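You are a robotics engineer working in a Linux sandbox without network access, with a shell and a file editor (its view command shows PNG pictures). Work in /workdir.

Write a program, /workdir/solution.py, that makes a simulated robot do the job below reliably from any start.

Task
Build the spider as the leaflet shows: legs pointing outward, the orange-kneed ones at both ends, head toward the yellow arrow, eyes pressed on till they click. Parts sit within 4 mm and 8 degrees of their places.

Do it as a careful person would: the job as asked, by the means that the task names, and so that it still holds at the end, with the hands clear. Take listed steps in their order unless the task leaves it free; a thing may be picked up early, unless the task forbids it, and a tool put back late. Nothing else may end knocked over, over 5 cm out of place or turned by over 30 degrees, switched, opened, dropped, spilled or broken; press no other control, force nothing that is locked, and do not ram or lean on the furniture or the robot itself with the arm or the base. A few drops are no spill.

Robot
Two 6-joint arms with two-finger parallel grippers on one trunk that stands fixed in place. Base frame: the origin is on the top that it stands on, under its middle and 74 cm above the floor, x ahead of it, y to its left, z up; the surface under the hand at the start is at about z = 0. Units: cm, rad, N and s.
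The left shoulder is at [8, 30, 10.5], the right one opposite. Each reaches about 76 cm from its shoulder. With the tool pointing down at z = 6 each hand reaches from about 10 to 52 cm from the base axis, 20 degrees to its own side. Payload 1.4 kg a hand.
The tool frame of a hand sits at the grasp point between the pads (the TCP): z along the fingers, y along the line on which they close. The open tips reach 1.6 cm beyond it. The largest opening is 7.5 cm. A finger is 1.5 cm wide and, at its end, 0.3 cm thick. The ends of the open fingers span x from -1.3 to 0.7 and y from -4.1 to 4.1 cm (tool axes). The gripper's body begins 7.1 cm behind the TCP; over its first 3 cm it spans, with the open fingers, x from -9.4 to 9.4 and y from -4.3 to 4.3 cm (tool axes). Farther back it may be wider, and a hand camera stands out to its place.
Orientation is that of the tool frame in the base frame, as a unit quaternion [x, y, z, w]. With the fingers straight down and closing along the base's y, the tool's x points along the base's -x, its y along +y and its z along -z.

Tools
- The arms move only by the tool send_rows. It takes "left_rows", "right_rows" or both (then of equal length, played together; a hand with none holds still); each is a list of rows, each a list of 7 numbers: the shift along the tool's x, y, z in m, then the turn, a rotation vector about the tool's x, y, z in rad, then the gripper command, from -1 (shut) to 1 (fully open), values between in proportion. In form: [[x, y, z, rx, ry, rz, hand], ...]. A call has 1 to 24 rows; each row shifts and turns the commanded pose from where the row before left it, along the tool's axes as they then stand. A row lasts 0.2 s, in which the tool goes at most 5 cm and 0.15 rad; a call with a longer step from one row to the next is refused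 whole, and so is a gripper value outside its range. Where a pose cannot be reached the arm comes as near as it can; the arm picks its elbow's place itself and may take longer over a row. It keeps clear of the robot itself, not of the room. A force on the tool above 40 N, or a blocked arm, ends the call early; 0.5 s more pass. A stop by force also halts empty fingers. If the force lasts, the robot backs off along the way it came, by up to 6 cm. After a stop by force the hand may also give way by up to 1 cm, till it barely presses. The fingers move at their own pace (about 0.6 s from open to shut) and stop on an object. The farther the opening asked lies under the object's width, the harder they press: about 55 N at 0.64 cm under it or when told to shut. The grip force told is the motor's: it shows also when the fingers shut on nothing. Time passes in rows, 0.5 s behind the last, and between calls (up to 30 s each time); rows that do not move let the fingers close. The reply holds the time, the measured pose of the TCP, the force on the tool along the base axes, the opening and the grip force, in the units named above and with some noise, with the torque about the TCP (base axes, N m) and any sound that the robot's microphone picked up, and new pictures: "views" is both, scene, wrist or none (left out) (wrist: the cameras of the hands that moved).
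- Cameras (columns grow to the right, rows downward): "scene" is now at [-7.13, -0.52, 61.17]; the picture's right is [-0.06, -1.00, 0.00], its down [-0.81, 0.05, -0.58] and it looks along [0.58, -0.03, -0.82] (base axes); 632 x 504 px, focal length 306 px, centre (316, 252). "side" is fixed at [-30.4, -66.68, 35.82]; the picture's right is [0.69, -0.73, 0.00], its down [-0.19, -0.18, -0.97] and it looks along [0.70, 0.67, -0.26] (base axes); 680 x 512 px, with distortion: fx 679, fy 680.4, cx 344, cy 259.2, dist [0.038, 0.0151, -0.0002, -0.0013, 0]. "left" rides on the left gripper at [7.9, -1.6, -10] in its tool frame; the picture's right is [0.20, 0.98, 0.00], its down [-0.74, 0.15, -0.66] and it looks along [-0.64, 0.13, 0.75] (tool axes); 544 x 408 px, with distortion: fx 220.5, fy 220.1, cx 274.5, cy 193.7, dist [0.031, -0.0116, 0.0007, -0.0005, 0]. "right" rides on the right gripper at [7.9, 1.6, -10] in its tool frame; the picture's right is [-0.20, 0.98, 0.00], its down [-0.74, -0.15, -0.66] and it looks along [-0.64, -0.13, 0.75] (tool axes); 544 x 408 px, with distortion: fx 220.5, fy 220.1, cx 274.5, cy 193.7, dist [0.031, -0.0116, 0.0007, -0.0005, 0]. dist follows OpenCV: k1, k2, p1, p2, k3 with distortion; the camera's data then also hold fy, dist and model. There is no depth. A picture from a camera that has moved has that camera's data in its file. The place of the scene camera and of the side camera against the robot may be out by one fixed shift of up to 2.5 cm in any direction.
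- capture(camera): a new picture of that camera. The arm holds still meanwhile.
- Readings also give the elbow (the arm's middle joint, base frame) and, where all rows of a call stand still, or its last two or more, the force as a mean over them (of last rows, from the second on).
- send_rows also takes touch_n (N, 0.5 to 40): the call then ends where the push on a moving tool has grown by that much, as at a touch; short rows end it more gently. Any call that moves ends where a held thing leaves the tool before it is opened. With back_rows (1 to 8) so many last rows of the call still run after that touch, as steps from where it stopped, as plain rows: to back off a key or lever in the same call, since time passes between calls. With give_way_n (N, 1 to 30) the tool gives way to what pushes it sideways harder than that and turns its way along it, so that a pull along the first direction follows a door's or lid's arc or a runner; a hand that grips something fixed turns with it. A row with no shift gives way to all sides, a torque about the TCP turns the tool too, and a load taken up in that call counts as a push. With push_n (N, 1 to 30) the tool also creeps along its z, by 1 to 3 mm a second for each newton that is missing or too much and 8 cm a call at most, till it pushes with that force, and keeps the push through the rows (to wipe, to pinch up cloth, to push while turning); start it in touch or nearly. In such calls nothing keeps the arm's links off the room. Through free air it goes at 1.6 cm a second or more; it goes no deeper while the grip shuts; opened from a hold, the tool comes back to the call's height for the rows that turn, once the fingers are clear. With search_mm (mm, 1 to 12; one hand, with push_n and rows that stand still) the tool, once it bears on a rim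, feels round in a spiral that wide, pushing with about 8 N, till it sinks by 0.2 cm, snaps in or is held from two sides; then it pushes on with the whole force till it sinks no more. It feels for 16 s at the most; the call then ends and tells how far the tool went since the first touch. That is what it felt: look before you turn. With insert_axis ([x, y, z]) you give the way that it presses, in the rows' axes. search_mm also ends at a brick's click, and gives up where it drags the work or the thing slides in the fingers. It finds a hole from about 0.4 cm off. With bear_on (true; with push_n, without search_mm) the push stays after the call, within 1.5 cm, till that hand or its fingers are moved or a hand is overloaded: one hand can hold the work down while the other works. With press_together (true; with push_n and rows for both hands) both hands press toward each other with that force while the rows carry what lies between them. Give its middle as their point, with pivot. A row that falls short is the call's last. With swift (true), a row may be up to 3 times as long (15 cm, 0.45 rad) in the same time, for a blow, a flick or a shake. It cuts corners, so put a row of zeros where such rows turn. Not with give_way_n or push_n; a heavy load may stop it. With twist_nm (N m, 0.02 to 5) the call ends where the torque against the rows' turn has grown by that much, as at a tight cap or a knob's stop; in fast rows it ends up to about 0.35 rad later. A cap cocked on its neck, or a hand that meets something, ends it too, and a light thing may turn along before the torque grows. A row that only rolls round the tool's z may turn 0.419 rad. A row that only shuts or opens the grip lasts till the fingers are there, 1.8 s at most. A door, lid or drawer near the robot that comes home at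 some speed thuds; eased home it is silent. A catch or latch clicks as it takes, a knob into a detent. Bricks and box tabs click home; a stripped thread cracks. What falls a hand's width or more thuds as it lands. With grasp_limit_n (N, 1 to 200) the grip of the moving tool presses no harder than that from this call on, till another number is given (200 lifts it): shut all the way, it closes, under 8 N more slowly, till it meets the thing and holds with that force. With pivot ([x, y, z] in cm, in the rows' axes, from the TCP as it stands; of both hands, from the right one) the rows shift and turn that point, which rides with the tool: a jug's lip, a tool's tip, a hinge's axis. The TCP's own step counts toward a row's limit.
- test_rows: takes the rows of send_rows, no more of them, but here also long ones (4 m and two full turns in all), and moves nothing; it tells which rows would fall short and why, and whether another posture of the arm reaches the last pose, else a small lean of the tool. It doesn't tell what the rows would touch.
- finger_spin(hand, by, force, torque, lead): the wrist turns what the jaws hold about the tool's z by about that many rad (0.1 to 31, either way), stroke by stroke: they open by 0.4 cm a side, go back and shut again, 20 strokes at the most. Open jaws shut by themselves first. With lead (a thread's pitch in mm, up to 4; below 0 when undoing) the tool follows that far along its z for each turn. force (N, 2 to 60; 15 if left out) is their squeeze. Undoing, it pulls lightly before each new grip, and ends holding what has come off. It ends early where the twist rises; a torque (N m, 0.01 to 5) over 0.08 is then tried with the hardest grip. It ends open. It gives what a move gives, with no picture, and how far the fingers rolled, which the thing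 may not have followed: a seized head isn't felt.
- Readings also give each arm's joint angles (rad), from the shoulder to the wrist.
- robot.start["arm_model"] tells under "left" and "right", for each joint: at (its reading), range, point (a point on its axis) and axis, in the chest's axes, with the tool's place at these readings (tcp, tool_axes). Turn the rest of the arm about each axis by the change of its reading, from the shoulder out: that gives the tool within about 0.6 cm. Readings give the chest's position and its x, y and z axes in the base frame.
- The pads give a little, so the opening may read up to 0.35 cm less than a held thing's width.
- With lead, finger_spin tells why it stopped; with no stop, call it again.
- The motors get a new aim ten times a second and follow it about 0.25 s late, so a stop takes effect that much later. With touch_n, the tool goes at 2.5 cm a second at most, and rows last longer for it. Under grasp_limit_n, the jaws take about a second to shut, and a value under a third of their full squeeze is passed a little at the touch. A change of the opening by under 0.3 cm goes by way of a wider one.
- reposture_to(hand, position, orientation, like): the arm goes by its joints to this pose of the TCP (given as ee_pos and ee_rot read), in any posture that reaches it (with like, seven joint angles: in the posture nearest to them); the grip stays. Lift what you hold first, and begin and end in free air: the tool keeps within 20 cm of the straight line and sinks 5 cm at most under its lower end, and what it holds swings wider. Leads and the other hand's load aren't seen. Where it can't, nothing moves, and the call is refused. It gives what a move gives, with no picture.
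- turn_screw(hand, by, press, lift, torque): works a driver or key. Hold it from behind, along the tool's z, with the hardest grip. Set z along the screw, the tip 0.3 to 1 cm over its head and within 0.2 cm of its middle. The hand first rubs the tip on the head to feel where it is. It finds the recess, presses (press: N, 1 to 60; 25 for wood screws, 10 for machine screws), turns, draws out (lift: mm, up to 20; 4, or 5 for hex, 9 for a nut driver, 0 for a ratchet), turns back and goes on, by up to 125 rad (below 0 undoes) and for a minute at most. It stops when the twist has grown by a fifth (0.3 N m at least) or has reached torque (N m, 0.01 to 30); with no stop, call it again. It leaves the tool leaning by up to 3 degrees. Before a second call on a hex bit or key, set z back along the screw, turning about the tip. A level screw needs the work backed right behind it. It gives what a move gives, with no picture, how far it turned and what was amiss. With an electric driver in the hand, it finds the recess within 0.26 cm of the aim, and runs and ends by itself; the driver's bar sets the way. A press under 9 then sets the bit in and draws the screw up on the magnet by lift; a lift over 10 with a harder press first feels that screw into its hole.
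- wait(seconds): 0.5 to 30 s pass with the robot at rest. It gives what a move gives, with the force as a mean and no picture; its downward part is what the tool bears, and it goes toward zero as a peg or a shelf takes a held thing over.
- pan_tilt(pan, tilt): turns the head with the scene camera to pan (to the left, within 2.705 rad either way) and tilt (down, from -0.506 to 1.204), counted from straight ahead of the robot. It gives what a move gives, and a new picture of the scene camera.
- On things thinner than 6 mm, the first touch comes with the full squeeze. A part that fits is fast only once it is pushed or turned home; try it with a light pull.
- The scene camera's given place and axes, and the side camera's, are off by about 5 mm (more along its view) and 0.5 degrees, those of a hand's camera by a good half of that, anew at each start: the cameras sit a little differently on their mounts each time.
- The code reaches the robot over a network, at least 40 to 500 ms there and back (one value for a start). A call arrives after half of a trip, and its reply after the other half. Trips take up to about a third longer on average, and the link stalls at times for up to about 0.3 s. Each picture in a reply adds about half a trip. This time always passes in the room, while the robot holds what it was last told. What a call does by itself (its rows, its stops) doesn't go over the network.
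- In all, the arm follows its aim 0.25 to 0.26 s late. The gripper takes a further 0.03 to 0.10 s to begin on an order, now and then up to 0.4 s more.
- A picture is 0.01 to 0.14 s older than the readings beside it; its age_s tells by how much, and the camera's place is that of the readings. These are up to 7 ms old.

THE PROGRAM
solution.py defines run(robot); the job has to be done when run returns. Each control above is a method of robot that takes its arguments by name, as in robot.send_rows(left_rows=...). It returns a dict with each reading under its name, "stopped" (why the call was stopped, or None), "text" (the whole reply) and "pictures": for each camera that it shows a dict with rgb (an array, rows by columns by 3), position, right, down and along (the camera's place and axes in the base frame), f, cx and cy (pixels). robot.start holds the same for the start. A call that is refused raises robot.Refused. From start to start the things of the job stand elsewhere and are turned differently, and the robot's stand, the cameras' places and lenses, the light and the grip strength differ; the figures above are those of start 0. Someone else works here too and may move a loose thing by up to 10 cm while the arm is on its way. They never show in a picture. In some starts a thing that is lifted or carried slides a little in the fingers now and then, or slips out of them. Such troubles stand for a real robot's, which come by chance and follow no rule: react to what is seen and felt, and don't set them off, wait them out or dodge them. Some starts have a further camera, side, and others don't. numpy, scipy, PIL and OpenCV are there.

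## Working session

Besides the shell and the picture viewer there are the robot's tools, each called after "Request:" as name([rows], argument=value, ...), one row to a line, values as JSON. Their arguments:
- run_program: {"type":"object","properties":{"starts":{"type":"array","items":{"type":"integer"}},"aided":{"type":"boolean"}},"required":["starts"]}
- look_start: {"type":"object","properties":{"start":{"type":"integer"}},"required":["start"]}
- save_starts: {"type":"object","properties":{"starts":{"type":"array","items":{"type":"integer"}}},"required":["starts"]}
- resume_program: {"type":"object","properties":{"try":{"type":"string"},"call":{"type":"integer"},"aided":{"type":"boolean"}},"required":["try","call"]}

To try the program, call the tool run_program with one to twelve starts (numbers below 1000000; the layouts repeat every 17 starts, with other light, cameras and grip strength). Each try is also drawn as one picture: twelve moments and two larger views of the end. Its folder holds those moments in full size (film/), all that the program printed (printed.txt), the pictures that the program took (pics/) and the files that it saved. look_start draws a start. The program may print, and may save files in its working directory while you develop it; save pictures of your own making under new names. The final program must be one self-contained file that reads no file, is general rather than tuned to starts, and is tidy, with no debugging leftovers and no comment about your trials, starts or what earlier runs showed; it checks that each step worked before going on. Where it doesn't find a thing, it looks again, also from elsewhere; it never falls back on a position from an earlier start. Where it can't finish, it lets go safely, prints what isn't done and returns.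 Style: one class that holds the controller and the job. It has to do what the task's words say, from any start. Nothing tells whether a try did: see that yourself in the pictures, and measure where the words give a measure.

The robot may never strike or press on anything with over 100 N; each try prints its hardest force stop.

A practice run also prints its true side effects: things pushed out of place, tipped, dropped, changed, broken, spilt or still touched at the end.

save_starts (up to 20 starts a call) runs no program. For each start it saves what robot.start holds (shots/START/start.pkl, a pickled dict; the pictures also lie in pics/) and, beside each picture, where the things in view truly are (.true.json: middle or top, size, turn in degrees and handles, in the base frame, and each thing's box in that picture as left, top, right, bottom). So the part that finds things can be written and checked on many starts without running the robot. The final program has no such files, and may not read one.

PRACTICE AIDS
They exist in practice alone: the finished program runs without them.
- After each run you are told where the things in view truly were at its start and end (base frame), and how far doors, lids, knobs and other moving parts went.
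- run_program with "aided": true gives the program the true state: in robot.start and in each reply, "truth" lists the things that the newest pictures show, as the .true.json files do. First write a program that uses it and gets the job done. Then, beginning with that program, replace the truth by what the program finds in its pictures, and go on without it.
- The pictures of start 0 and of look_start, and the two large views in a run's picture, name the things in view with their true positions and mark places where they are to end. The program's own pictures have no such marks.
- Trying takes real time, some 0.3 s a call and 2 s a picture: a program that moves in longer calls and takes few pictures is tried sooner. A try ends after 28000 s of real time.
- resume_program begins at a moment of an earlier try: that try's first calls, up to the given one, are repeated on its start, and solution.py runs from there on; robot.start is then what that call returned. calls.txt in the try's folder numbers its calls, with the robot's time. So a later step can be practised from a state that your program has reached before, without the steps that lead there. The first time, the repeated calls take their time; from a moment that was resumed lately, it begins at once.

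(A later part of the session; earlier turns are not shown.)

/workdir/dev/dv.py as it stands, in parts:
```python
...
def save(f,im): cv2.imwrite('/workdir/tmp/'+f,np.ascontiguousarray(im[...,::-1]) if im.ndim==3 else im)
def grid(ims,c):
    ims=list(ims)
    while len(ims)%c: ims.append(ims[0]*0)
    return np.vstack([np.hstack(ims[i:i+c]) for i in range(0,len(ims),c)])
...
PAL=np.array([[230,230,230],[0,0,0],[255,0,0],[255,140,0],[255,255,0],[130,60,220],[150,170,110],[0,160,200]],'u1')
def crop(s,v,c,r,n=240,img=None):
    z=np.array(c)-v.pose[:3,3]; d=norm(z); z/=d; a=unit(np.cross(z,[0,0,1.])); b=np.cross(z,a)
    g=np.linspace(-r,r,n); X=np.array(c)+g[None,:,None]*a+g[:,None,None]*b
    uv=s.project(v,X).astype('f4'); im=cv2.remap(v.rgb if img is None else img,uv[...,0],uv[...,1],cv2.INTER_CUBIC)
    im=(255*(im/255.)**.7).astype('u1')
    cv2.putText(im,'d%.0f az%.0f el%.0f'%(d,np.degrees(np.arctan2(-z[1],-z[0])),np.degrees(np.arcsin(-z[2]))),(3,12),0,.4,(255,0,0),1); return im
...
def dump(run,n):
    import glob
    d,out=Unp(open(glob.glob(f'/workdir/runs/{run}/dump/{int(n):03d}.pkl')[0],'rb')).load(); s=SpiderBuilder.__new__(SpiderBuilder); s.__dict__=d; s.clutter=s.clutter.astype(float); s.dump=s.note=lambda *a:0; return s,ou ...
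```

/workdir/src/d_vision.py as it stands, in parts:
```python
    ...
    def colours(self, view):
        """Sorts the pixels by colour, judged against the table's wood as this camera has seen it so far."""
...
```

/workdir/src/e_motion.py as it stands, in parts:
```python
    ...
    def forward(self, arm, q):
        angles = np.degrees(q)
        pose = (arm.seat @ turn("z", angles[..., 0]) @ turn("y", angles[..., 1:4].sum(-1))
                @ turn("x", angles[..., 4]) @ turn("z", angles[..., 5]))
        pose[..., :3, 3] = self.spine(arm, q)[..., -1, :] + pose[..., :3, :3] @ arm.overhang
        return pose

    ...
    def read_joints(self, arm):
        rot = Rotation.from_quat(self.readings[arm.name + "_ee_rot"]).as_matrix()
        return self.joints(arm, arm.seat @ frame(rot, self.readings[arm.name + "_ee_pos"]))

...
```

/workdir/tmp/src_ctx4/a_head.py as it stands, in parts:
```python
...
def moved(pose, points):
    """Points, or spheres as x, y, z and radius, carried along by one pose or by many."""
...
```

Request:
run_program(starts=[0,5,11,13])

```text
start 0: the program ran to its end; ended at 1513 s after 664 calls; force stops 0; side effects: spider eye0 is still touched; picture: runs/019_start0/film.png
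truly, at the start (base frame, cm): web board middle [34.7, 1.5, 2.6], turned -93.0 degrees; long spider leg middle [37.9, -27.8, 6.1], turned 5.0 degrees; long spider leg middle [37.6, -23.7, 6.1], turned 5.0 degrees; short spider leg middle [37.0, -32.1, 5.5], turned 5.0 degrees; short spider leg middle [35.9, -19.6, 5.5], turned 5.0 degrees; short spider leg middle [44.5, 21.9, 5.5], turned 0.0 degrees; short spider leg middle [44.4, 30.3, 5.5], turned 0.0 degrees; long spider leg middle [45.8, 26.1, 6.1], turned 0.0 degrees; long spider leg middle [45.7, 34.5, 6.1], turned 0.0 degrees; spider abdomen middle [23.8, -36.6, 3.6], turned -96.0 degrees; spider head middle [30.1, 33.9, 3.8], turned 47.0 degrees; spider eye middle [25.9, 21.4, 2.2], turned -53.0 degrees; spider eye middle [35.8, 20.2, 2.2], turned 4.0 degrees; parts stand middle [39.2, 28.2, 2.4], turned -90.0 degrees; parts stand middle [31.2, -26.3, 2.4], turned -85.0 degrees; yellow plug middle [34.9, -46.0, 0.7], turned 176.0 degrees
truly, at the end (base frame, cm): web board middle [34.7, 1.5, 2.6], turned -93.0 degrees; long spider leg middle [43.1, 6.8, 6.5], turned 36.0 degrees; long spider leg middle [26.9, 7.7, 6.5], turned 138.0 degrees; short spider leg middle [37.6, 8.5, 5.9], turned 69.0 degrees; short spider leg middle [32.6, 8.7, 5.9], turned 103.0 degrees; short spider leg middle [31.9, -5.5, 5.9], turned -109.0 degrees; short spider leg middle [37.0, -5.7, 5.9], turned -74.0 degrees; long spider leg middle [42.6, -4.5, 6.5], turned -40.0 degrees; long spider leg middle [26.2, -3.7, 6.5], turned -145.0 degrees; spider abdomen middle [44.9, 1.0, 5.4], turned -93.0 degrees; spider head middle [27.1, 1.9, 4.5], turned -93.0 degrees; spider eye middle [10.4, 6.8, 3.7], turned -91.0 degrees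; spider eye middle [35.9, 20.2, 2.2], turned 4.0 degrees; parts stand middle [31.2, -26.3, 2.4], turned -85.0 degrees; yellow plug middle [34.9, -46.0, 0.7], turned 176.0 degrees; green plug middle [26.5, -48.0, 0.7], turned 176.0 degrees
the head has escaped the fingers
the eye is not to be made out in the fingers
the eye is not to be made out in the fingers
the eye is not to be made out in the fingers
the eye is not to be made out in the fingers
the eye is not to be made out in the fingers
the eye is not to be made out in the fingers
the eye is not to be made out in the fingers
the eye is not to be made out in the fingers
the eye is not to be made out in the fingers

start 5: the program ran to its end; ended at 1280 s after 659 calls; force stops 0; side effects: spider eye0 is still touched; picture: runs/019_start5/film.png
truly, at the start (base frame, cm): web board middle [37.5, -1.9, 2.6], turned -92.0 degrees; long spider leg middle [40.5, -32.4, 6.1], turned 6.0 degrees; long spider leg middle [40.1, -28.2, 6.1], turned 6.0 degrees; short spider leg middle [39.6, -36.7, 5.5], turned 6.0 degrees; short spider leg middle [38.3, -24.1, 5.5], turned 6.0 degrees; short spider leg middle [43.7, 20.3, 5.5], turned -3.0 degrees; short spider leg middle [44.1, 28.7, 5.5], turned -3.0 degrees; long spider leg middle [45.3, 24.4, 6.1], turned -3.0 degrees; long spider leg middle [45.7, 32.8, 6.1], turned -3.0 degrees; spider abdomen middle [26.6, -37.6, 4.8], turned -67.0 degrees; spider head middle [32.9, 29.3, 3.8], turned -13.0 degrees; spider eye middle [24.0, 20.1, 2.2], turned -13.0 degrees; spider eye middle [29.7, 20.0, 2.2], turned -43.0 degrees; parts stand middle [38.8, 26.8, 2.4], turned -93.0 degrees; parts stand middle [33.8, -30.9, 2.4], turned -84.0 degrees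; yellow plug middle [34.9, -46.0, 0.7], turned 176.0 degrees
truly, at the end (base frame, cm): web board middle [37.6, -1.9, 2.6], turned -92.0 degrees; long spider leg middle [29.5, 4.1, 6.5], turned 140.0 degrees; long spider leg middle [45.7, 3.8, 6.5], turned 39.0 degrees; short spider leg middle [35.3, 5.3, 5.9], turned 104.0 degrees; short spider leg middle [40.4, 5.1, 5.9], turned 70.0 degrees; short spider leg middle [39.9, -9.1, 5.9], turned -74.0 degrees; short spider leg middle [34.9, -8.9, 5.9], turned -108.0 degrees; long spider leg middle [29.2, -7.3, 6.5], turned -144.0 degrees; long spider leg middle [45.5, -7.8, 6.5], turned -40.0 degrees; spider abdomen middle [47.7, -2.2, 5.4], turned -91.0 degrees; spider head middle [29.9, -1.7, 4.5], turned -91.0 degrees; spider eye middle [31.1, -0.6, 8.4], turned -103.0 degrees; spider eye middle [30.6, -2.8, 7.3], turned 140.0 degrees; parts stand middle [33.8, -30.9, 2.4], turned -84.0 degrees; yellow plug middle [34.9, -46.0, 0.7], turned 176.0 degrees; green plug middle [26.5, -48.0, 0.7], turned 176.0 degrees
the eye is not to be made out in the fingers
the left arm can't go straight there
the left arm can't go straight there
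the left arm can't go straight there
the left arm can't go straight there

start 11: the program ran to its end; ended at 1521 s after 669 calls; force stops 0; side effects: spider eye1 is still touched; picture: runs/019_start11/film.png
truly, at the start (base frame, cm): web board middle [32.0, 2.0, 2.6], turned 87.0 degrees; long spider leg middle [38.3, -29.0, 6.1], turned 22.0 degrees; long spider leg middle [36.7, -25.1, 6.1], turned 22.0 degrees; short spider leg middle [38.6, -33.4, 5.5], turned 22.0 degrees; short spider leg middle [33.9, -21.7, 5.5], turned 22.0 degrees; short spider leg middle [43.8, 22.2, 5.5], turned 0.0 degrees; short spider leg middle [43.8, 30.6, 5.5], turned 0.0 degrees; long spider leg middle [45.1, 26.4, 6.1], turned 0.0 degrees; long spider leg middle [45.1, 34.8, 6.1], turned 0.0 degrees; spider abdomen middle [26.9, -43.3, 3.6], turned -4.0 degrees; spider head middle [32.7, 32.3, 3.8], turned 167.0 degrees; spider eye middle [23.8, 25.7, 2.2], turned -111.0 degrees; spider eye middle [31.7, 22.0, 2.2], turned -94.0 degrees; parts stand middle [38.5, 28.5, 2.4], turned -90.0 degrees; parts stand middle [31.4, -29.5, 2.4], turned -68.0 degrees; yellow plug middle [34.2, -47.8, 0.7], turned -162.0 degrees
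truly, at the end (base frame, cm): web board middle [32.0, 2.1, 2.6], turned 87.0 degrees; long spider leg middle [40.5, 7.4, 6.5], turned 35.0 degrees; long spider leg middle [24.2, 8.3, 6.5], turned 138.0 degrees; short spider leg middle [35.0, 9.0, 5.9], turned 70.0 degrees; short spider leg middle [29.9, 9.3, 5.9], turned 103.0 degrees; short spider leg middle [34.1, -5.1, 5.9], turned -77.0 degrees; short spider leg middle [29.1, -4.8, 5.9], turned -110.0 degrees; long spider leg middle [39.9, -4.0, 6.5], turned -41.0 degrees; long spider leg middle [23.5, -3.0, 6.5], turned -146.0 degrees; spider abdomen middle [21.8, 2.7, 5.4], turned 87.0 degrees; spider head middle [39.6, 1.7, 4.5], turned 86.0 degrees; spider eye middle [23.8, 25.7, 2.2], turned -111.0 degrees; spider eye middle [30.0, 45.3, 3.4], turned 0.0 degrees; parts stand middle [38.5, 28.5, 2.4], turned -90.0 degrees; parts stand middle [31.4, -29.5, 2.4], turned -68.0 degrees; brown prop box lid flap middle [14.6, 66.8, 0.2], turned to 0.0 degrees (shut 90.0, open 0.0)
truly, parts that move: brown prop box lid flap turns from 90 (shut) to 0 (open) degrees: 0 at the start, 0 to 0 on the way, 0 at the end
no hand can bring the abdomen to its place
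the head has escaped the fingers
the eye is not to be made out in the fingers
the eye is not to be made out in the fingers
the eye is not to be made out in the fingers
the eye is not to be made out in the fingers
the eye is not to be made out in the fingers

start 13: the program ran to its end; ended at 1486 s after 577 calls; force stops 0; side effects: spider eye0 is still touched; picture: runs/019_start13/film.png
truly, at the start (base frame, cm): web board middle [34.0, -0.3, 2.6], turned -93.0 degrees; long spider leg middle [43.2, -29.8, 6.1], turned 0.0 degrees; long spider leg middle [43.1, -25.6, 6.1], turned 0.0 degrees; short spider leg middle [41.8, -34.0, 5.5], turned 0.0 degrees; short spider leg middle [41.8, -21.4, 5.5], turned 0.0 degrees; short spider leg middle [40.0, 21.6, 5.5], turned -13.0 degrees; short spider leg middle [41.9, 29.8, 5.5], turned -13.0 degrees; long spider leg middle [42.3, 25.4, 6.1], turned -13.0 degrees; long spider leg middle [44.1, 33.6, 6.1], turned -13.0 degrees; spider abdomen middle [36.6, -45.2, 3.6], turned -130.0 degrees; spider head middle [24.2, 33.0, 3.8], turned -159.0 degrees; spider eye middle [20.5, 25.2, 2.2], turned 91.0 degrees; spider eye middle [30.0, 29.4, 2.2], turned -43.0 degrees; parts stand middle [36.6, -27.8, 2.4], turned -90.0 degrees; parts stand middle [36.3, 28.9, 2.4], turned -103.0 degrees; yellow plug middle [30.5, -47.5, 0.7], turned 159.0 degrees
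truly, at the end (base frame, cm): web board middle [34.0, -0.3, 2.6], turned -93.0 degrees; long spider leg middle [42.4, 4.9, 6.5], turned 35.0 degrees; long spider leg middle [26.2, 5.9, 6.5], turned 138.0 degrees; short spider leg middle [36.9, 6.6, 5.9], turned 70.0 degrees; short spider leg middle [31.9, 6.9, 5.9], turned 103.0 degrees; short spider leg middle [36.2, -7.5, 5.9], turned -75.0 degrees; short spider leg middle [31.1, -7.3, 5.9], turned -109.0 degrees; long spider leg middle [25.4, -5.5, 6.5], turned -145.0 degrees; long spider leg middle [41.8, -6.5, 6.5], turned -41.0 degrees; spider abdomen middle [36.6, -45.2, 3.6], turned -130.0 degrees; spider head middle [26.3, 0.1, 4.5], turned -93.0 degrees; spider eye middle [27.2, 1.1, 8.6], turned -18.0 degrees; spider eye middle [27.0, -1.1, 7.3], turned 157.0 degrees; parts stand middle [36.6, -27.8, 2.4], turned -90.0 degrees; yellow plug middle [30.5, -47.5, 0.7], turned 159.0 degrees; green plug middle [26.5, -48.0, 0.7], turned 176.0 degrees
truly, parts that move: brown prop box lid flap turns from 90 (shut) to 0 (open) degrees: 0 at the start, 0 to 0 on the way, 0 at the end; brown prop box left lid wing turns from 90 (shut) to 0 (open) degrees: 0 at the start, 0 to 0 on the way, 0 at the end
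no hand can bring the abdomen to its place
no hand can bring the abdomen to its place
no hand can bring the abdomen to its place
no hand can bring the abdomen to its place
no hand can bring the abdomen to its place
no hand can bring the abdomen to its place
no hand can bring the abdomen to its place
the eye is no longer where it was
the eye is not to be made out in the fingers
the eye is not to be made out in the fingers
the left arm can't go straight there
the left arm can't go straight there
the left arm can't go straight there
the left arm can't go straight there
```

```bash
cd /workdir; for s in 0 5 11 13; do echo "== $s hover $(grep -c hover runs/019_start$s/log.txt) sunk $(grep -c sunk runs/019_start$s/log.txt) $(tail -1 runs/019_start$s/log.txt)"; done; sed -n '/MOVE head/,$p' runs/019_start5/log.txt | tr -s ' ' | cut -c1-150
```

```text
== 0 hover 28 sunk 30 1513 cpu 115.963770412
== 5 hover 36 sunk 44 1280 cpu 91.352781494
== 11 hover 44 sunk 32 1521 cpu 100.248123528
== 13 hover 27 sunk 31 1486 cpu 95.953680352
891 MOVE head left cost 12.8 w0.8 [32.51 30.75 3.03] tilt 0 > [30.87 -1.15 3.65] tool 45>45 True
898 #65 locate head 0.60 [0.1] [ 0.11 0.11 -0.02 -0.29 -0.72 -1.41]
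903 at grasp [-0.34 -0.14 -0.27]
907 at grasp [-0.21 -0.04 -0.24]
911 grip 0.66 0.78
922 #66 locate head 0.56 [0.03, 0.03] [-0.25 -0.48 -0.13 -3.64 1.58 2.17]
927 #67 locate head 0.55 [0.03, 0.03] [ 0.06 -0.01 -0.01 -0.02 -1.31 -0.79]
927 hover [0.13 0. 0.32] [-0.56 -0.82 -1.33]
932 #68 locate head 0.53 [0.03, 0.03] [ 0.04 -0.01 0.01 0.15 -1.12 -0.7 ]
932 hover [ 0.03 0.06 -0.03] [-0.39 -2. -1.93]
938 sunk -0.8 0.35 [ 0.1 -0.14 1.66] [-0.4 1.8 4.2] 0
942 sunk -0.8 0.5 [ 0.12 -0.11 0.56] [ 0.9 -0.4 -0.5] 0
947 sunk 0.5 0.5 [ 0.14 -0.13 0.03] [-1.8 1.5 3.2] 0
951 #69 locate head 0.53 [0.03, 0.03] [-0.06 -0.12 -0.02 -2.87 2.03 0.38]
951 seated [ 0.05 0.04 -0.01 -2.82 -0.74 -1.7 ]
956 #70 locate head 0.62 [0.03, 0.03] [-0.03 -0.01 0.04 1.72 0.1 0.24]
956 left [ 0.02 0.04 0.03 -1.09 -0.66 -1.45]
976 #71 study
976 identify eye 3 0.93 [29.5 20.6 2.1] tilt 0
996 #72 study
996 identify eye 3 0.90 [23.7 20.6 2.1] tilt 0
1001 MOVE eye left cost 3.5 w1.6 [29.46 20.64 1.18] tilt 0 > [30.93 -2.32 6.32] tool 30>31 True
1009 #73 locate eye 0.62 [0.1] [ 0.07 -0.01 0.03 0.01 -0.04 0.01]
1014 at grasp [-0.12 -0.12 -0.02]
1018 at grasp [-0.08 -0.07 0.06]
1019 grip 1.55 1.62
1030 #74 locate eye 0.61 [0.03, 0.03] [-0.16 -0.01 0.13 6.59 8.56 -1.53]
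1036 #75 locate eye 0.45 [0.1, 0.03] [ 0.06 0.03 -0.06 0.64 -0.63 0. ]
1036 #76 locate head 0.59 [0.1, 0.03] [-0.02 0.05 -0.02 0.53 -0.36 -0.39]
1036 hover [-0.08 -0.13 0.21] [-0.48 0.06 0.09]
1040 #77 locate eye 0.46 [0.1, 0.03] [-0.02 -0.03 0. -0.38 1.51 -1.07]
1040 #78 locate head 0.55 [0.1, 0.03] [-0.02 0.02 -0.03 0.06 -0.32 0.02]
1040 hover [-0.12 0.02 0.07] [-0.94 1.89 -0.72]
1045 #79 locate eye 0.61 [0.1, 0.03] [ 0.27 -0.2 0.23 -7.09 -5.95 -3.6 ]
1045 #80 locate head 0.61 [0.1, 0.03] [ 0.01 -0.01 0.01 0.1 -0.17 -0.2 ]
1045 hover [ 0.3 0.25 -0.21] [-8.21 -4.12 -4.16]
1049 #81 locate eye 0.54 [0.1, 0.03] [-0.13 0.11 -0.13 2.89 -2.63 0.05]
1049 #82 locate head 0.55 [0.1, 0.03] [-0. -0.01 0. -0.14 0.2 -0.19]
1049 hover [-0.02 -0.06 0.1 ] [-5.24 -6.71 -3.81]
1055 sunk -0.13 0.35 [ 0.02 -0.29 0.24] [ 0.6 -0.5 0.5] 0
1059 sunk 0.5 0.5 [ 0.03 -0.44 0.15] [-1. 0.7 2.7] 0
1064 sunk 1 0.5 [ 0.03 -0.48 0.14] [0.2 0.3 5.2] 0
1068 sunk 1.6 0.5 [ 0.03 -0.52 0.13] [-2. 3.4 4.5] 0
1073 sunk 2.3 0.5 [ 0.04 -0.58 0.12] [-1.3 4.6 8.9] 0
1078 sunk 3 0.5 [ 0.04 -0.65 0.12] [-2.8 6.3 11.4] 0
1082 sunk 3.7 0.5 [ 0.05 -0.7 0.11] [-1.2 6.9 14.9] 0
1087 sunk 4.4 0.5 [ 0.09 -0.75 0.11] [-3.1 9.7 16.9] 0
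1093 #83 locate eye 0.47 [0.03, 0.03] [ 0.31 -0.23 0.37 -0.51 -0.56 -0.05]
1093 seated [ 0.75 -0.12 0.62 -6.15 -12.72 -3.87]
1098 #84 locate eye 0.60 [0.03, 0.03] [-0.44 -0.04 -0.23 0.99 0.64 0.1 ]
1098 left [ 0.36 -0.16 0.31 -5.15 -12.1 -3.69]
1107 MOVE eye left cost 4.3 w1.6 [30.77 -2.61 6.61] tilt 15 > [30.94 -2.26 6.29] tool 28>31 True
1116 #85 locate eye 0.58 [0.03] [-0.24 -0.03 0.01 2.28 2.66 1.03]
1123 at grasp [-0.12 -0.15 0.16]
1126 at grasp [-0.09 -0.12 0.08]
1131 grip 1.56 1.62
1147 #86 locate eye 0.54 [0.03, 0.03] [-0.09 -0. -0.19 6.96 1.81 -0.35]
1152 #87 locate eye 0.51 [0.03, 0.03] [ 0.02 -0.05 -0.11 -1.25 -2.48 1.36]
1152 #88 locate head 0.58 [0.03, 0.03] [-0.02 0.01 0.03 0.62 -0.25 0.94]
1152 hover [-0.29 -0.26 0.4 ] [-1.88 -3.53 0.32]
1157 #89 locate eye 0.50 [0.03, 0.03] [-0. 0.04 0.06 0.63 -1.3 0.36]
1157 #90 locate head 0.62 [0.03, 0.03] [-0.01 -0.01 -0.01 0.15 0.07 0.19]
1157 hover [-0.14 0.03 0.02] [-1.04 -4.95 0.66]
1161 #91 locate eye 0.54 [0.03, 0.03] [ 0.11 0.25 0.17 0.18 10.02 2.28]
1161 #92 locate head 0.64 [0.03, 0.03] [ 0. -0. 0.01 -0.29 0.25 0.13]
1161 hover [ 0.09 0.23 -0.31] [-0.81 5.5 2.55]
1165 #93 locate eye 0.47 [0.03, 0.03] [0.06 0.07 0.12 2. 4.75 5.82]
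1165 #94 locate head 0.58 [0.03, 0.03] [-0.01 0.01 0.01 0.27 0.2 -0.1 ]
1165 hover [ 0.14 0.15 -0.08] [1.62 9.96 8.37]
1170 #95 locate eye 0.53 [0.03, 0.03] [-0.22 -0.3 -0.39 -1.09 -5.11 2.76]
1170 #96 locate head 0.62 [0.03, 0.03] [-0. -0. 0. -0.05 -0.27 0.17]
1170 hover [-0.27 -0.26 0.42] [ 0.84 4.7 10.93]
1175 sunk -0.13 0.35 [ 0.34 -0.05 0.53] [-1.3 1.5 1.3] 0
1180 sunk 0.5 0.5 [ 0.35 -0.19 0.51] [0.5 0.2 3.5] 0
1184 sunk 1 0.5 [ 0.19 -0.05 -0.23] [-2.3 1.7 1.4] 0
1189 sunk 1.6 0.5 [ 0.18 -0.18 -0.28] [-0.7 0.7 5. ] 0
1194 sunk 2.3 0.5 [ 0.18 -0.23 -0.29] [-2.1 2.8 8.6] 0
1198 sunk 3 0.5 [ 0.18 -0.28 -0.3 ] [-0.7 2.2 10.4] 0
1203 sunk 3.7 0.5 [ 0.19 -0.32 -0.32] [-2.4 4.3 13.8] 0
1208 sunk 4.4 0.5 [ 0.2 -0.38 -0.34] [-1.8 5.8 16. ] 0
1213 TEXT heard: snap
1213 #97 locate eye 0.59 [0.03, 0.03] [ 0.17 0.16 0.2 1.31 -1.93 0.75]
1213 seated [ 0.15 0.3 -0.08 6.19 1.77 12.51]
1218 #98 locate eye 0.76 [0.03, 0.03] [-0.13 -0.09 0.1 -0.35 -0.46 0.08]
1218 left [ 0.04 0.17 0.01 5.89 1.28 12.57]
1225 MOVE eye left cost 9.1 w1.6 [23.75 20.6 1.18] tilt 0 > [30.99 0.14 6.27] tool 8>9 True
1232 #99 locate eye 0.68 [0.03] [ 0.02 -0.05 -0.04 -0.09 0.08 -0.01]
1238 at grasp [-0.26 -0.2 0.09]
1241 at grasp [-0.03 -0.05 0.02]
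1243 grip 1.58 1.62
1256 #100 locate eye 0.48 [0.03, 0.03] [ 0.06 0.11 0.17 -9.22 2.91 -2.56]
1262 #101 locate eye 0.45 [0.03, 0.03] [-0.06 0.22 0.41 1.46 -1.04 2.97]
1262 #102 locate head 0.58 [0.03, 0.03] [ 0.01 0. 0.01 0.53 0.09 -0.03]
1262 hover [-0.09 -0.03 0.02] [ 2.17 -0.66 2.76]
1266 #103 locate eye 0.33 [0.03, 0.03] [-0.07 -0.1 -0.1 -1.22 -3.64 3.44]
1266 TROUBLE the eye is not to be made out in the fingers
1269 TROUBLE the left arm can't go straight there
1271 TROUBLE the left arm can't go straight there
1273 TROUBLE the left arm can't go straight there
1275 TROUBLE the left arm can't go straight there
1280 cpu 91.352781494
```

```bash
cd /workdir/dev; python w1.py 019_start5 2.6 74 79 91 100 101 103; cp ../tmp/a.png ../tmp/b.png;  python w1.py 019_start5 4.5 66 68 70 80; grep -h "heard" ../runs/019*/log.txt
```

```text
1354   TEXT heard: snap
1213   TEXT heard: snap
```

View /workdir/tmp/b.png

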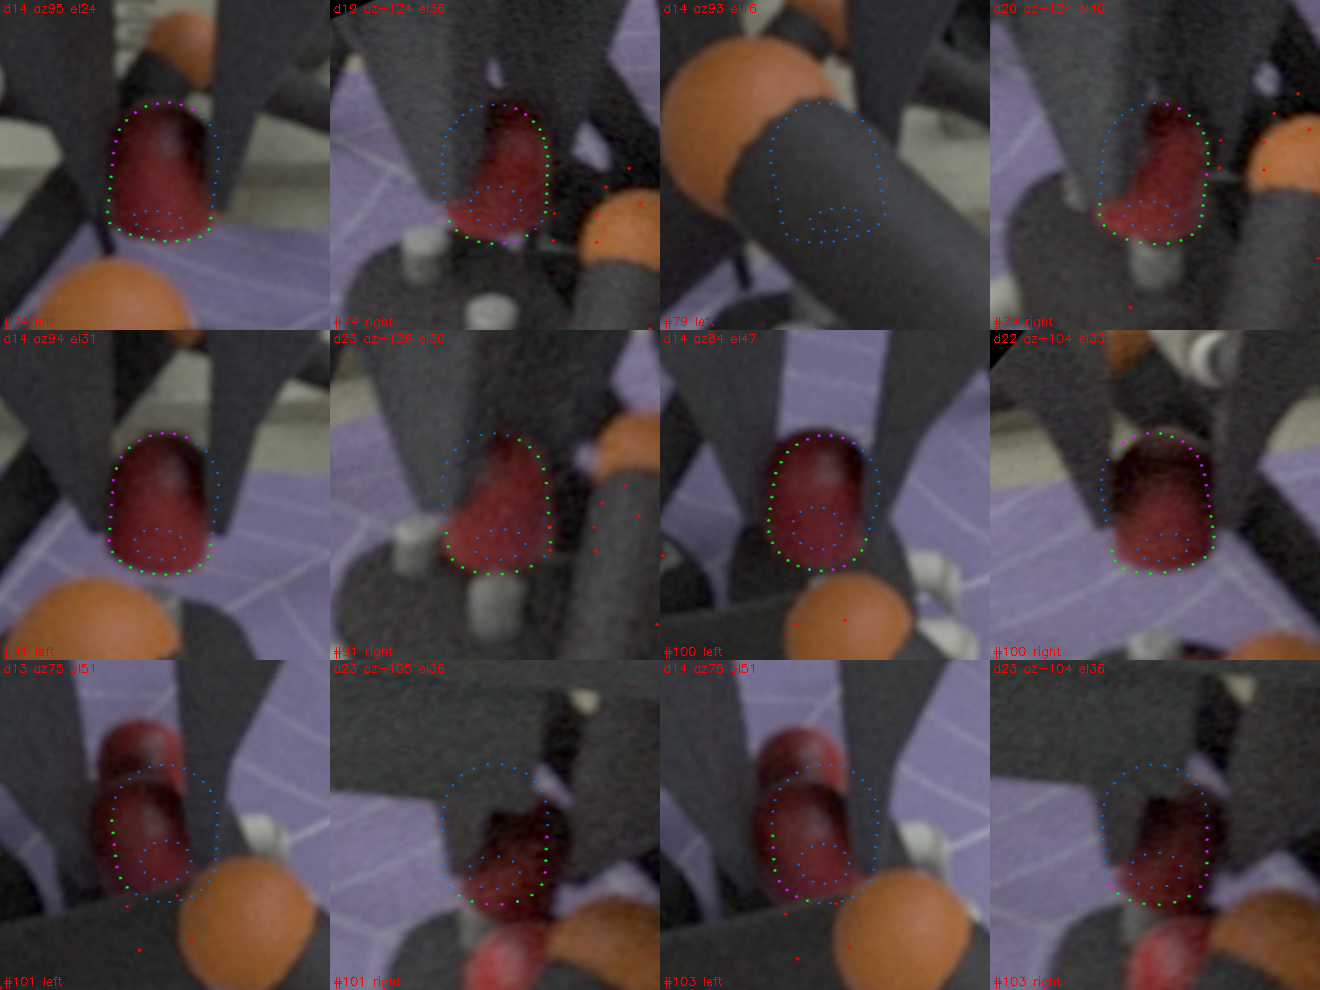

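View /workdir/tmp/a.png

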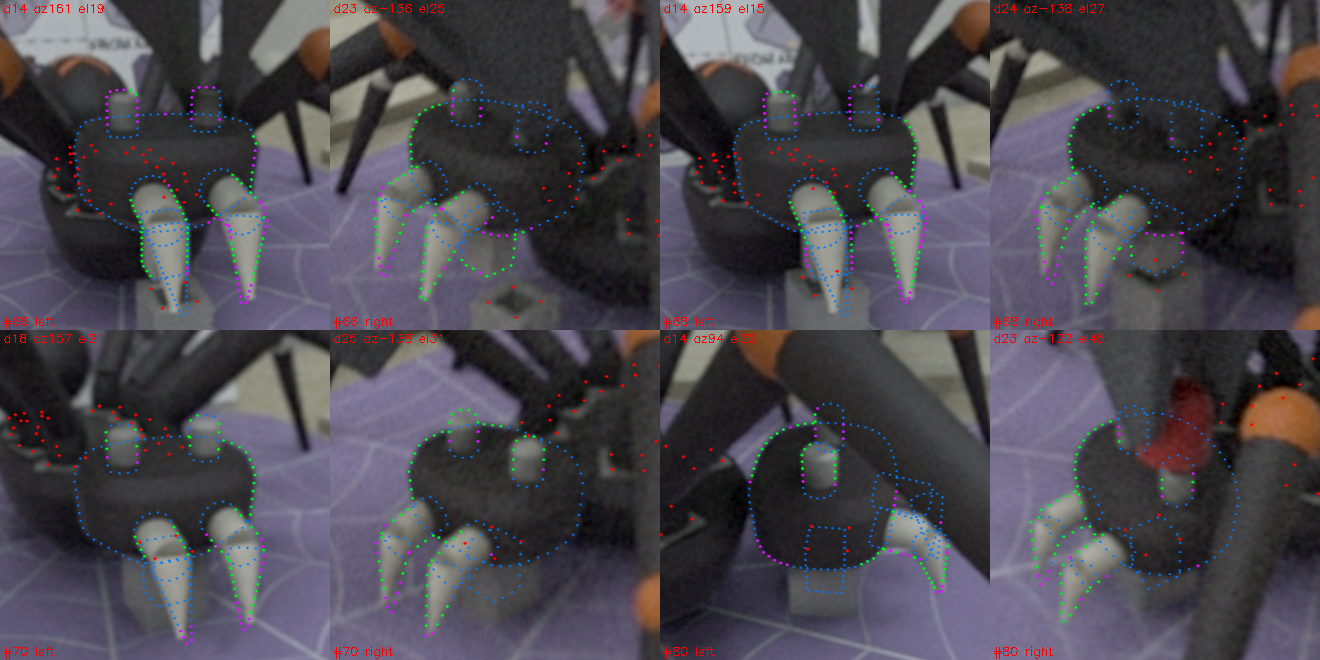

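```bash
cd /workdir; sed -n '/MOVE eye/,$p' runs/019_start13/log.txt | grep -v "locate head" | tr -s ' ' | cut -c1-150 | head -40; cat > dev/st.py <<'EOF'
from dv import *
import glob
D=[]
for f in sorted(glob.glob('/workdir/runs/019*/dump/*.pkl')):
    s,o=dump(f.split('/')[3],f[-7:-4])
    for a in s.arms:
        q=s.read_joints(a); T=s.forward(a,q); T2=s.forward(a,q+1e-4*np.eye(6))
        J=np.c_[(T2-T)[:,:3,3]/100,Rotation.from_matrix(T2[:,:3,:3]@T[:3,:3].T).as_rotvec()]/1e-4
        D.append(np.r_[a.aim-q,-J@np.r_[s.readings[a.name+'_ft_force'],s.readings[a.name+'_wrist_torque']],int(f.split('/')[3][9:]),a.side])
D=np.array(D)
for k in np.unique(D[:,12:],axis=0):
    E=D[(D[:,12:]==k).all(1)]; print(k,' '.join('%.0f(%.2f)'%(np.polyfit(E[:,j],E[:,6+j],1)[0],np.corrcoef(E[:,j],E[:,6+j])[0,1]) for j in range(6)))
EOF
cd dev; python st.py
```

```text
1255 MOVE eye left cost 5.1 w1.6 [28.49 31.9 1.41] tilt 0 > [27.49 -1.25 6.31] tool 30>30 True
1264 #76 locate eye 0.59 [0.1] [ 0.04 -0.01 0. -0.06 -0.17 0.02]
1271 at grasp [-0.22 0.09 -0.05]
1275 at grasp [-0.17 0.04 -0.03]
1280 grip 1.51 1.62
1298 #77 locate eye 0.73 [0.03, 0.03] [-0.02 0.09 -0.09 0.67 0.07 0.64]
1304 #78 locate eye 0.38 [0.03, 0.03] [-0.34 -0.43 -0.31 -4.05 -0.81 -5.26]
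1304 TROUBLE the eye is not to be made out in the fingers
1320 #79 locate eye 0.65 [0.03, 0.03] [ 0. 0.03 -0.03 0.91 2.32 0.39]
1327 #80 locate eye 0.47 [0.03, 0.03] [-0.39 -0.12 -0.34 3.4 -1.31 0.78]
1327 hover [-0.53 -0.37 0.3 ] [ 3.56 -0.87 1.5 ]
1333 #82 locate eye 0.52 [0.03, 0.03] [ 0.5 0.1 0.32 -10.02 -0.1 8.48]
1333 hover [ 0.31 0.21 -0.24] [-6.15 0.27 9.17]
1339 #84 locate eye 0.45 [0.03, 0.03] [-0.09 -0.02 -0. 0.31 0.53 0.02]
1339 hover [ 0.08 0.02 -0.02] [-6.07 0.97 9.23]
1348 sunk -0.13 0.35 [-0.09 0.06 0.11] [-1.5 0.4 -0.4] 0
1354 TEXT heard: snap
1354 sunk 0.5 0.5 [-0.06 -0.03 -0.05] [-3.4 2.9 0.6] 0
1360 sunk 1 0.5 [-0.05 -0.08 -0.07] [-1.1 0.8 4.7] 0
1367 sunk 1.6 0.5 [-0.06 -0.16 -0.08] [-0.7 1.6 7.1] 0
1373 sunk 2.3 0.5 [-0.06 -0.3 -0.1 ] [-0.5 3.1 9.7] 0
1380 sunk 3 0.5 [-0.07 -0.43 -0.12] [-2.4 5.2 11.4] 0
1386 sunk 3.7 0.5 [-0.05 -0.54 -0.15] [-2.2 5.6 16.8] 0
1392 sunk 4.4 0.5 [-0.05 -0.6 -0.17] [-4.5 8.4 18.1] 0
1399 #86 locate eye 0.52 [0.03, 0.03] [ 0.24 -0.01 0.25 1.5 -3.01 -2.1 ]
1399 seated [ 0.5 0.43 0.14 -0.36 -4.48 7.94]
1406 #87 locate eye 0.71 [0.03, 0.03] [-0.39 -0.32 -0.11 0.27 0.07 -0.06]
1406 left [ 0.17 0.06 0. -0.1 -4.4 7.89]
1418 MOVE eye left cost 7.2 w1.6 [20.71 25.18 1.39] tilt 0 > [27.61 1.16 6.31] tool 8>8 True
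1426 #88 locate eye 0.68 [0.03] [ 0.01 -0.05 -0.01 -0.1 0.04 -0. ]
1433 at grasp [-0.32 0.03 -0.1 ]
1437 at grasp [-0.1 0.02 0.04]
1438 grip 1.55 1.62
1454 #89 locate eye 0.55 [0.03, 0.03] [ 0.07 -0.05 -0.11 -9.98 -7.31 -10.56]
1461 #90 locate eye 0.47 [0.03, 0.03] [ 0.03 0.06 0.05 -0.3 -0.46 0.03]
1461 hover [-0.17 0.08 -0.11] [ 0.21 -0.05 -0.28]
1467 #92 locate eye 0.43 [0.03, 0.03] [ 0.02 -0.01 0.02 -1.26 -2.54 0.29]
1467 TROUBLE the eye is not to be made out in the fingers
1472 TROUBLE the left arm can't go straight there
1475 TROUBLE the left arm can't go straight there
[ 0. -1.] 3(0.05) -8(-0.12) 8(0.08) 11(0.15) 1(0.04) 4(0.27)
[0. 1.] 5(0.08) -8(-0.09) 23(0.20) 7(0.14) -4(-0.18) 1(0.10)
[ 5. -1.] 7(0.09) -1(-0.01) 16(0.17) 2(0.03) 3(0.14) 2(0.27)
[5. 1.] 9(0.15) -5(-0.08) 46(0.32) 5(0.06) 9(0.35) 2(0.26)
[11. -1.] 4(0.11) -2(-0.03) 7(0.09) 13(0.27) 2(0.14) 2(0.18)
[11.  1.] 3(0.09) 2(0.07) 6(0.13) -4(-0.06) 4(0.16) 1(0.09)
[13. -1.] 15(0.19) 14(0.22) 21(0.20) 10(0.15) 6(0.18) -0(-0.02)
[13.  1.] 2(0.03) -12(-0.21) 18(0.16) 5(0.05) 1(0.02) 1(0.05)
```

```bash
cd /workdir/dev; grep -h "locate eye" ../runs/019_start0/log.txt | tr -s ' '| head -4;  grep -h "locate eye" ../runs/019_start11/log.txt | tr -s ' '| head -3; cat > r1.py <<'EOF'
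from dv import *
ims=[]
for run,k in [a.split(':') for a in sys.argv[1:]]:
    s,(V,p,doubt,pose,best)=dump(run,k); c=moved(pose,p.shape.centre)[0]
    for v in V:
        im=cv2.GaussianBlur(v.rgb.astype('f4'),(0,0),.7)+4; r,g,b=(im/np.median(s.wood[v.camera][-9:],0)*(1.06,1,.81)).transpose(2,0,1)
        ratio=cv2.applyColorMap(np.clip((r/g-1)*170,0,255).astype('u1'),cv2.COLORMAP_JET)[...,::-1].copy()
        ims+=[crop(s,v,c,2.5,210),crop(s,v,c,2.5,210,ratio),crop(s,v,c,2.5,210,PAL[s.colours(v)])]
save('a.png',grid(ims,6))
EOF
python r1.py 019_start5:100 019_start5:74 019_start13:89 019_start0:$(grep -h "locate eye" ../runs/019_start0/log.txt | sed -n 2p | sed 's/.*#\([0-9]*\).*/\1/') 019_start11:$(grep -h "locate eye" ../runs/019_start11/log.txt | sed -n 2p | sed 's/.*#\([0-9]*\).*/\1/')
```

```text
1276 #81 locate eye 0.62 [0.03] [-0.07 -0.05 0.09 -0. 0.05 0.01]
1303 #82 locate eye 0.61 [0.03, 0.03] [-0. -0.07 -0.05 -1.31 -3.42 -0.45]
1308 #83 locate eye 0.45 [0.03, 0.03] [ 0.34 0.01 -0.37 0.05 0.21 -1.12]
1313 #85 locate eye 0.44 [0.03, 0.03] [0.02 0.01 0.02 0.31 0.54 0.06]
1427 #99 locate eye 0.68 [0.03] [-0.01 -0.01 -0.03 -0.1 -0.08 0.01]
1455 #100 locate eye 0.36 [0.03, 0.03] [ 0.17 0.22 -0.49 -2.65 -6.16 -5.3 ]
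1472 #101 locate eye 0.54 [0.03, 0.03] [-0.05 0.1 0.15 -1.48 -7.63 -4.5 ]
```

View /workdir/tmp/a.png

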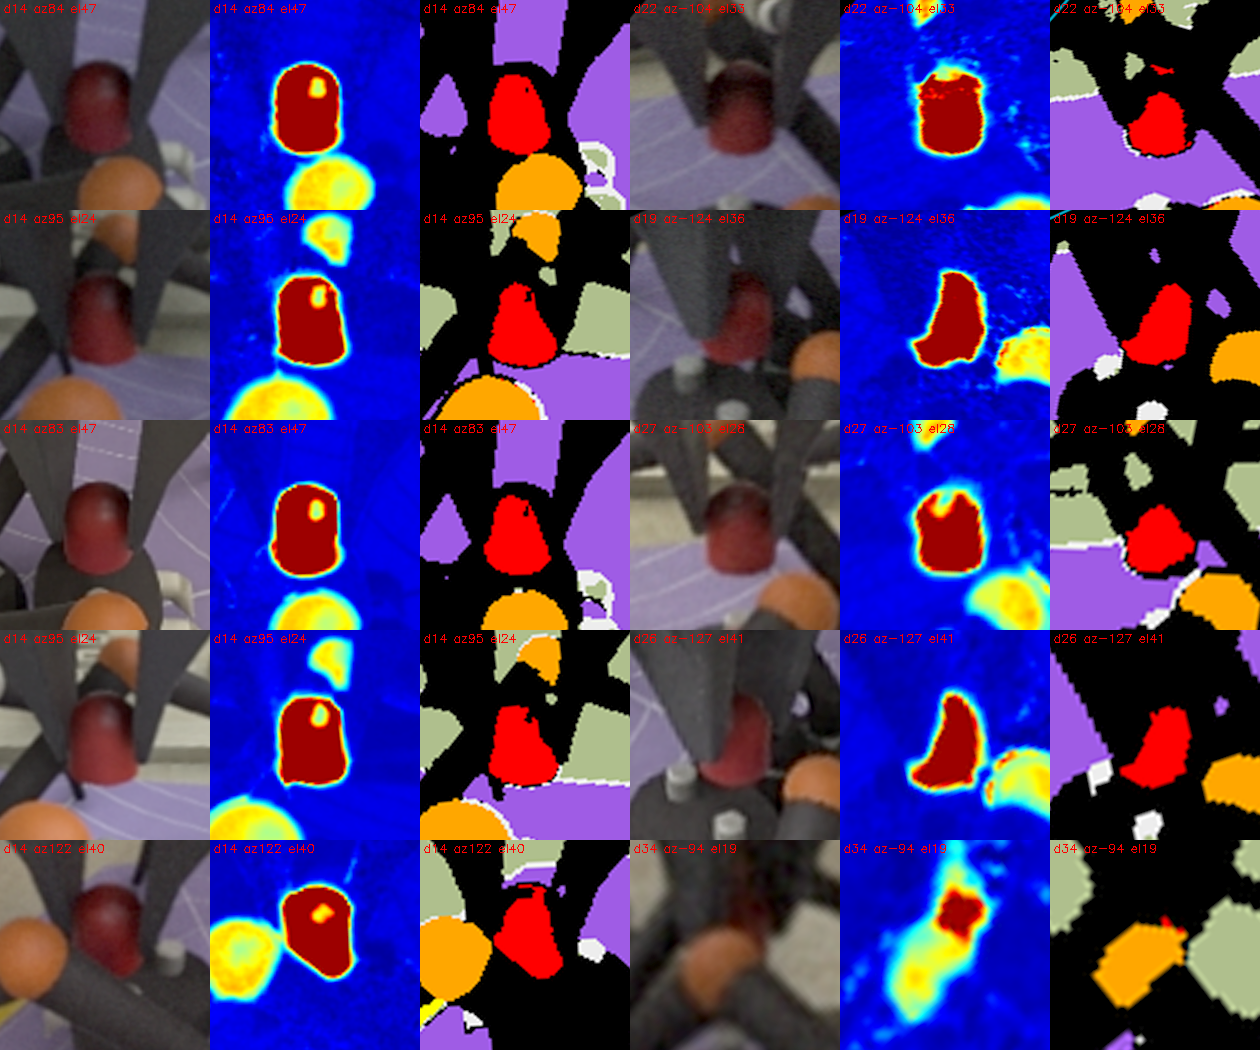

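```bash
cd /workdir; for s in 0 11; do grep -B6 -A14 "TROUBLE the head" runs/019_start$s/log.txt | tr -s ' ' | cut -c1-150; done; grep -h -A1 "TROUBLE no hand" runs/019_start1[13]/log.txt | head -4; grep -h "MOVE" runs/019_start11/log.txt | tr -s ' '; cat dev/p4.py dev/p5.py
```

```text
998 identify head 3 0.73 [29.4 34.5 4.6] tilt 0
1005 MOVE head left cost 13.3 w0.8 [29.42 34.51 3.05] tilt 0 > [27.65 1.71 3.65] tool 30>30 True
1014 #65 locate head 0.73 [0.1] [ 0.11 0. -0.03 0.53 -0.61 0.2 ]
1020 at grasp [-0.29 0.06 -0.25]
1023 at grasp [-0.29 -0.19 -0.18]
1028 grip 0.0 0.78
1032 TROUBLE the head has escaped the fingers
1032 #66 trouble
1058 #67 survey
1058 identify head 6 0.71 [29.2 35.5 3.7] tilt 54
1076 #68 study
1076 identify head 3 0.75 [29.2 35.5 3.6] tilt 54
1083 MOVE head left cost 35.4 w3.8 [28.37 34.6 2.72] tilt 54 > [36.66 42.48 1.38] tool 14>14 False
1098 #69 locate head 0.67 [0.1] [ 0.08 0.03 0.02 0.35 1.17 -0.14]
1104 at grasp [-0.22 0.23 -0.15]
1108 at grasp [-0.1 -0.04 -0.1 ]
1113 grip 3.7 3.8
1119 #70 locate head 0.61 [0.1] [-0.17 0.07 -0.03 2.18 4.15 3.67]
1148 #71 study
1148 identify head 3 0.65 [36.7 43.2 2.5] tilt 54
1161 #72 study
1176 identify head 3 0.72 [34. 31.3 4.6] tilt 0
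1184 MOVE head left cost 15.0 w0.8 [34.03 31.34 3.08] tilt 0 > [40.2 1.02 3.65] tool 30>30 True
1191 #84 locate head 0.76 [0.03] [ 0.01 0.12 -0.12 -0.32 0.16 -0.75]
1197 at grasp [-0.21 -0.21 -0.19]
1201 at grasp [-0.04 -0.03 -0.21]
1206 grip 0.0 0.78
1211 TROUBLE the head has escaped the fingers
1211 #85 trouble
1236 #86 survey
1236 identify head 6 0.72 [34.2 31.9 3.4] tilt 55
1260 #87 study
1260 identify head 3 0.63 [34.2 32. 3.5] tilt 55
1279 #88 study
1279 identify head 5 0.68 [34.2 32. 3.5] tilt 55
1286 MOVE head left cost 22.2 w0.8 [33.54 33.02 2.66] tilt 55 > [40.2 1.02 3.65] tool 19>38 True
1294 #89 locate head 0.67 [0.03] [ 0.12 -0.06 0.02 -0.52 -0.11 -0.8 ]
1301 at grasp [ 0.03 -0.23 0.02]
1304 at grasp [ 0.04 -0.15 0.11]
1309 grip 0.65 0.78
1325 #90 locate head 0.59 [0.03, 0.03] [ 0.44 0.04 -0.47 -1.81 0.38 -1.57]
1331 #91 locate head 0.57 [0.03, 0.03] [-0.04 -0.02 -0.03 -0.19 0.38 -0.38]
266 TROUBLE no hand can bring the abdomen to its place
266      #3 trouble
--
305 TROUBLE no hand can bring the abdomen to its place
266 MOVE abdomen right cost 35.4 w5.7 [ 27.52 -44.47 1.84] tilt 0 > [26.26 -4.32 2.98] tool 33>33 False
332 MOVE abdomen right cost 12.3 w5.7 [26.53 -4.36 3.5 ] tilt 74 > [23.34 2.15 3.45] tool 33>45 True
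520 MOVE long leg right cost 3.9 w1.2 [ 31.46 -28.35 4.89] tilt 0 > [30.32 3.35 5.2 ] tool 32>32 True
598 MOVE long leg left cost 4.7 w1.2 [40.17 34.42 4.93] tilt 0 > [30.1 0.03 5.2 ] tool 32>32 True
675 MOVE short leg right cost 4.1 w1.2 [ 29.93 -24.39 4.86] tilt 0 > [32.32 3.67 5.2 ] tool 30>30 True
774 MOVE short leg left cost 3.3 w1.2 [40.14 30.18 4.89] tilt 0 > [32.04 -0.56 5.2 ] tool 30>30 True
859 MOVE short leg right cost 3.5 w1.2 [ 34.52 -36.16 4.92] tilt 0 > [34.39 3.54 5.2 ] tool 30>30 True
938 MOVE short leg left cost 3.3 w1.2 [40.06 21.73 4.86] tilt 0 > [34.11 -0.69 5.2 ] tool 30>30 True
1009 MOVE long leg right cost 3.7 w1.2 [ 32.99 -32.27 4.91] tilt 0 > [36.33 2.95 5.2 ] tool 30>30 True
1086 MOVE long leg left cost 4.1 w1.2 [40.08 25.96 4.9 ] tilt 0 > [36.11 -0.37 5.2 ] tool 30>30 True
1184 MOVE head left cost 15.0 w0.8 [34.03 31.34 3.08] tilt 0 > [40.2 1.02 3.65] tool 30>30 True
1286 MOVE head left cost 22.2 w0.8 [33.54 33.02 2.66] tilt 55 > [40.2 1.02 3.65] tool 19>38 True
1419 MOVE eye left cost 6.9 w1.6 [33.07 21.58 1.2 ] tilt 0 > [40.27 2.17 6.2 ] tool 15>16 True
from p1 import *
for n in range(17):
    s=world(n); loose=[p for p in s.parts if p.shape in(HEAD,EYE,ABDOMEN)]; out=''
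    for p in loose:
        if p.shape is ABDOMEN and n!=12: continue
        if p.shape is not ABDOMEN: s.parts=[Record(shape=st.shape,pose=s.board@st.socket) for st in s.steps[:9]]+[x for x in loose if x.shape is EYE or x is p]
        c=moved(p.pose,p.shape.centre)[0]; h=s.holds(p,p.pose)
        out+=' | %s %s st%s b%.1f %s'%(p.shape.name[0],c.round(0),moved(inverse(s.stands[1]),c)[0,:2].round(1),beyond_board(moved(inverse(s.board),c))[0],np.isfinite(h).sum(1))
    print(n,out.replace('. ',' ').replace('.]',']'))
from p1 import *
n=int(sys.argv[1]); s=world(n); xy=np.array(eval(sys.argv[2])); p=min(s.parts,key=lambda p:norm(moved(p.pose,p.shape.centre)[0,:2]-xy))
if p.shape is not ABDOMEN: s.parts=[Record(shape=st.shape,pose=s.board@st.socket) for st in s.steps[:9]]+[x for x in s.parts if x.shape is EYE or x is p]
print([t for t in truth(n) if norm(t['centre'][:2]-xy)<2][0], [a.base for a in s.arms])
T=p.pose@p.shape.grasps
for arm in s.arms:
    q=s.joints(arm,np.stack([T,T@shift(z=-5),shift(z=3)@T])); L=s.leeway(arm,q); ok=np.flatnonzero((L[0]>0)&(T[:,2,2]<.05)); R=[]
    for i in ok:
        m=np.min; got=[]
        np.min=lambda a,**k:(got.append(np.ravel(a)),m(a,**k))[1]
        s.room(arm,q[0,i][None],s.obstacles(arm,p),p.shape.widths[i]+.6); np.min=m; R.append(got[-1])
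    print(arm.name,len(ok),'own offaxis body fing fixed tips')
    for k in np.argsort([-r.min() for r in R])[:6]: i=ok[k]; print(p.shape.widths[i],R[k],L[:,i],np.degrees(q[0,i]).round())
```

```bash
cd /workdir; grep -nE " (119[01]|1184)\." runs/019_start11/calls.txt | cut -c1-150; grep -nE " 101[34]\." runs/019_start0/calls.txt | cut -c1-150; sed -n 1,3p runs/019_start0/calls.txt | cut -c1-200
```

```text
543:543 1191.1 s send_rows
544:544 1191.3 s capture
469:469 1013.5 s send_rows
470:470 1013.8 s capture
1 1.5 s send_rows
2 3.5 s send_rows
3 5.2 s send_rows
```

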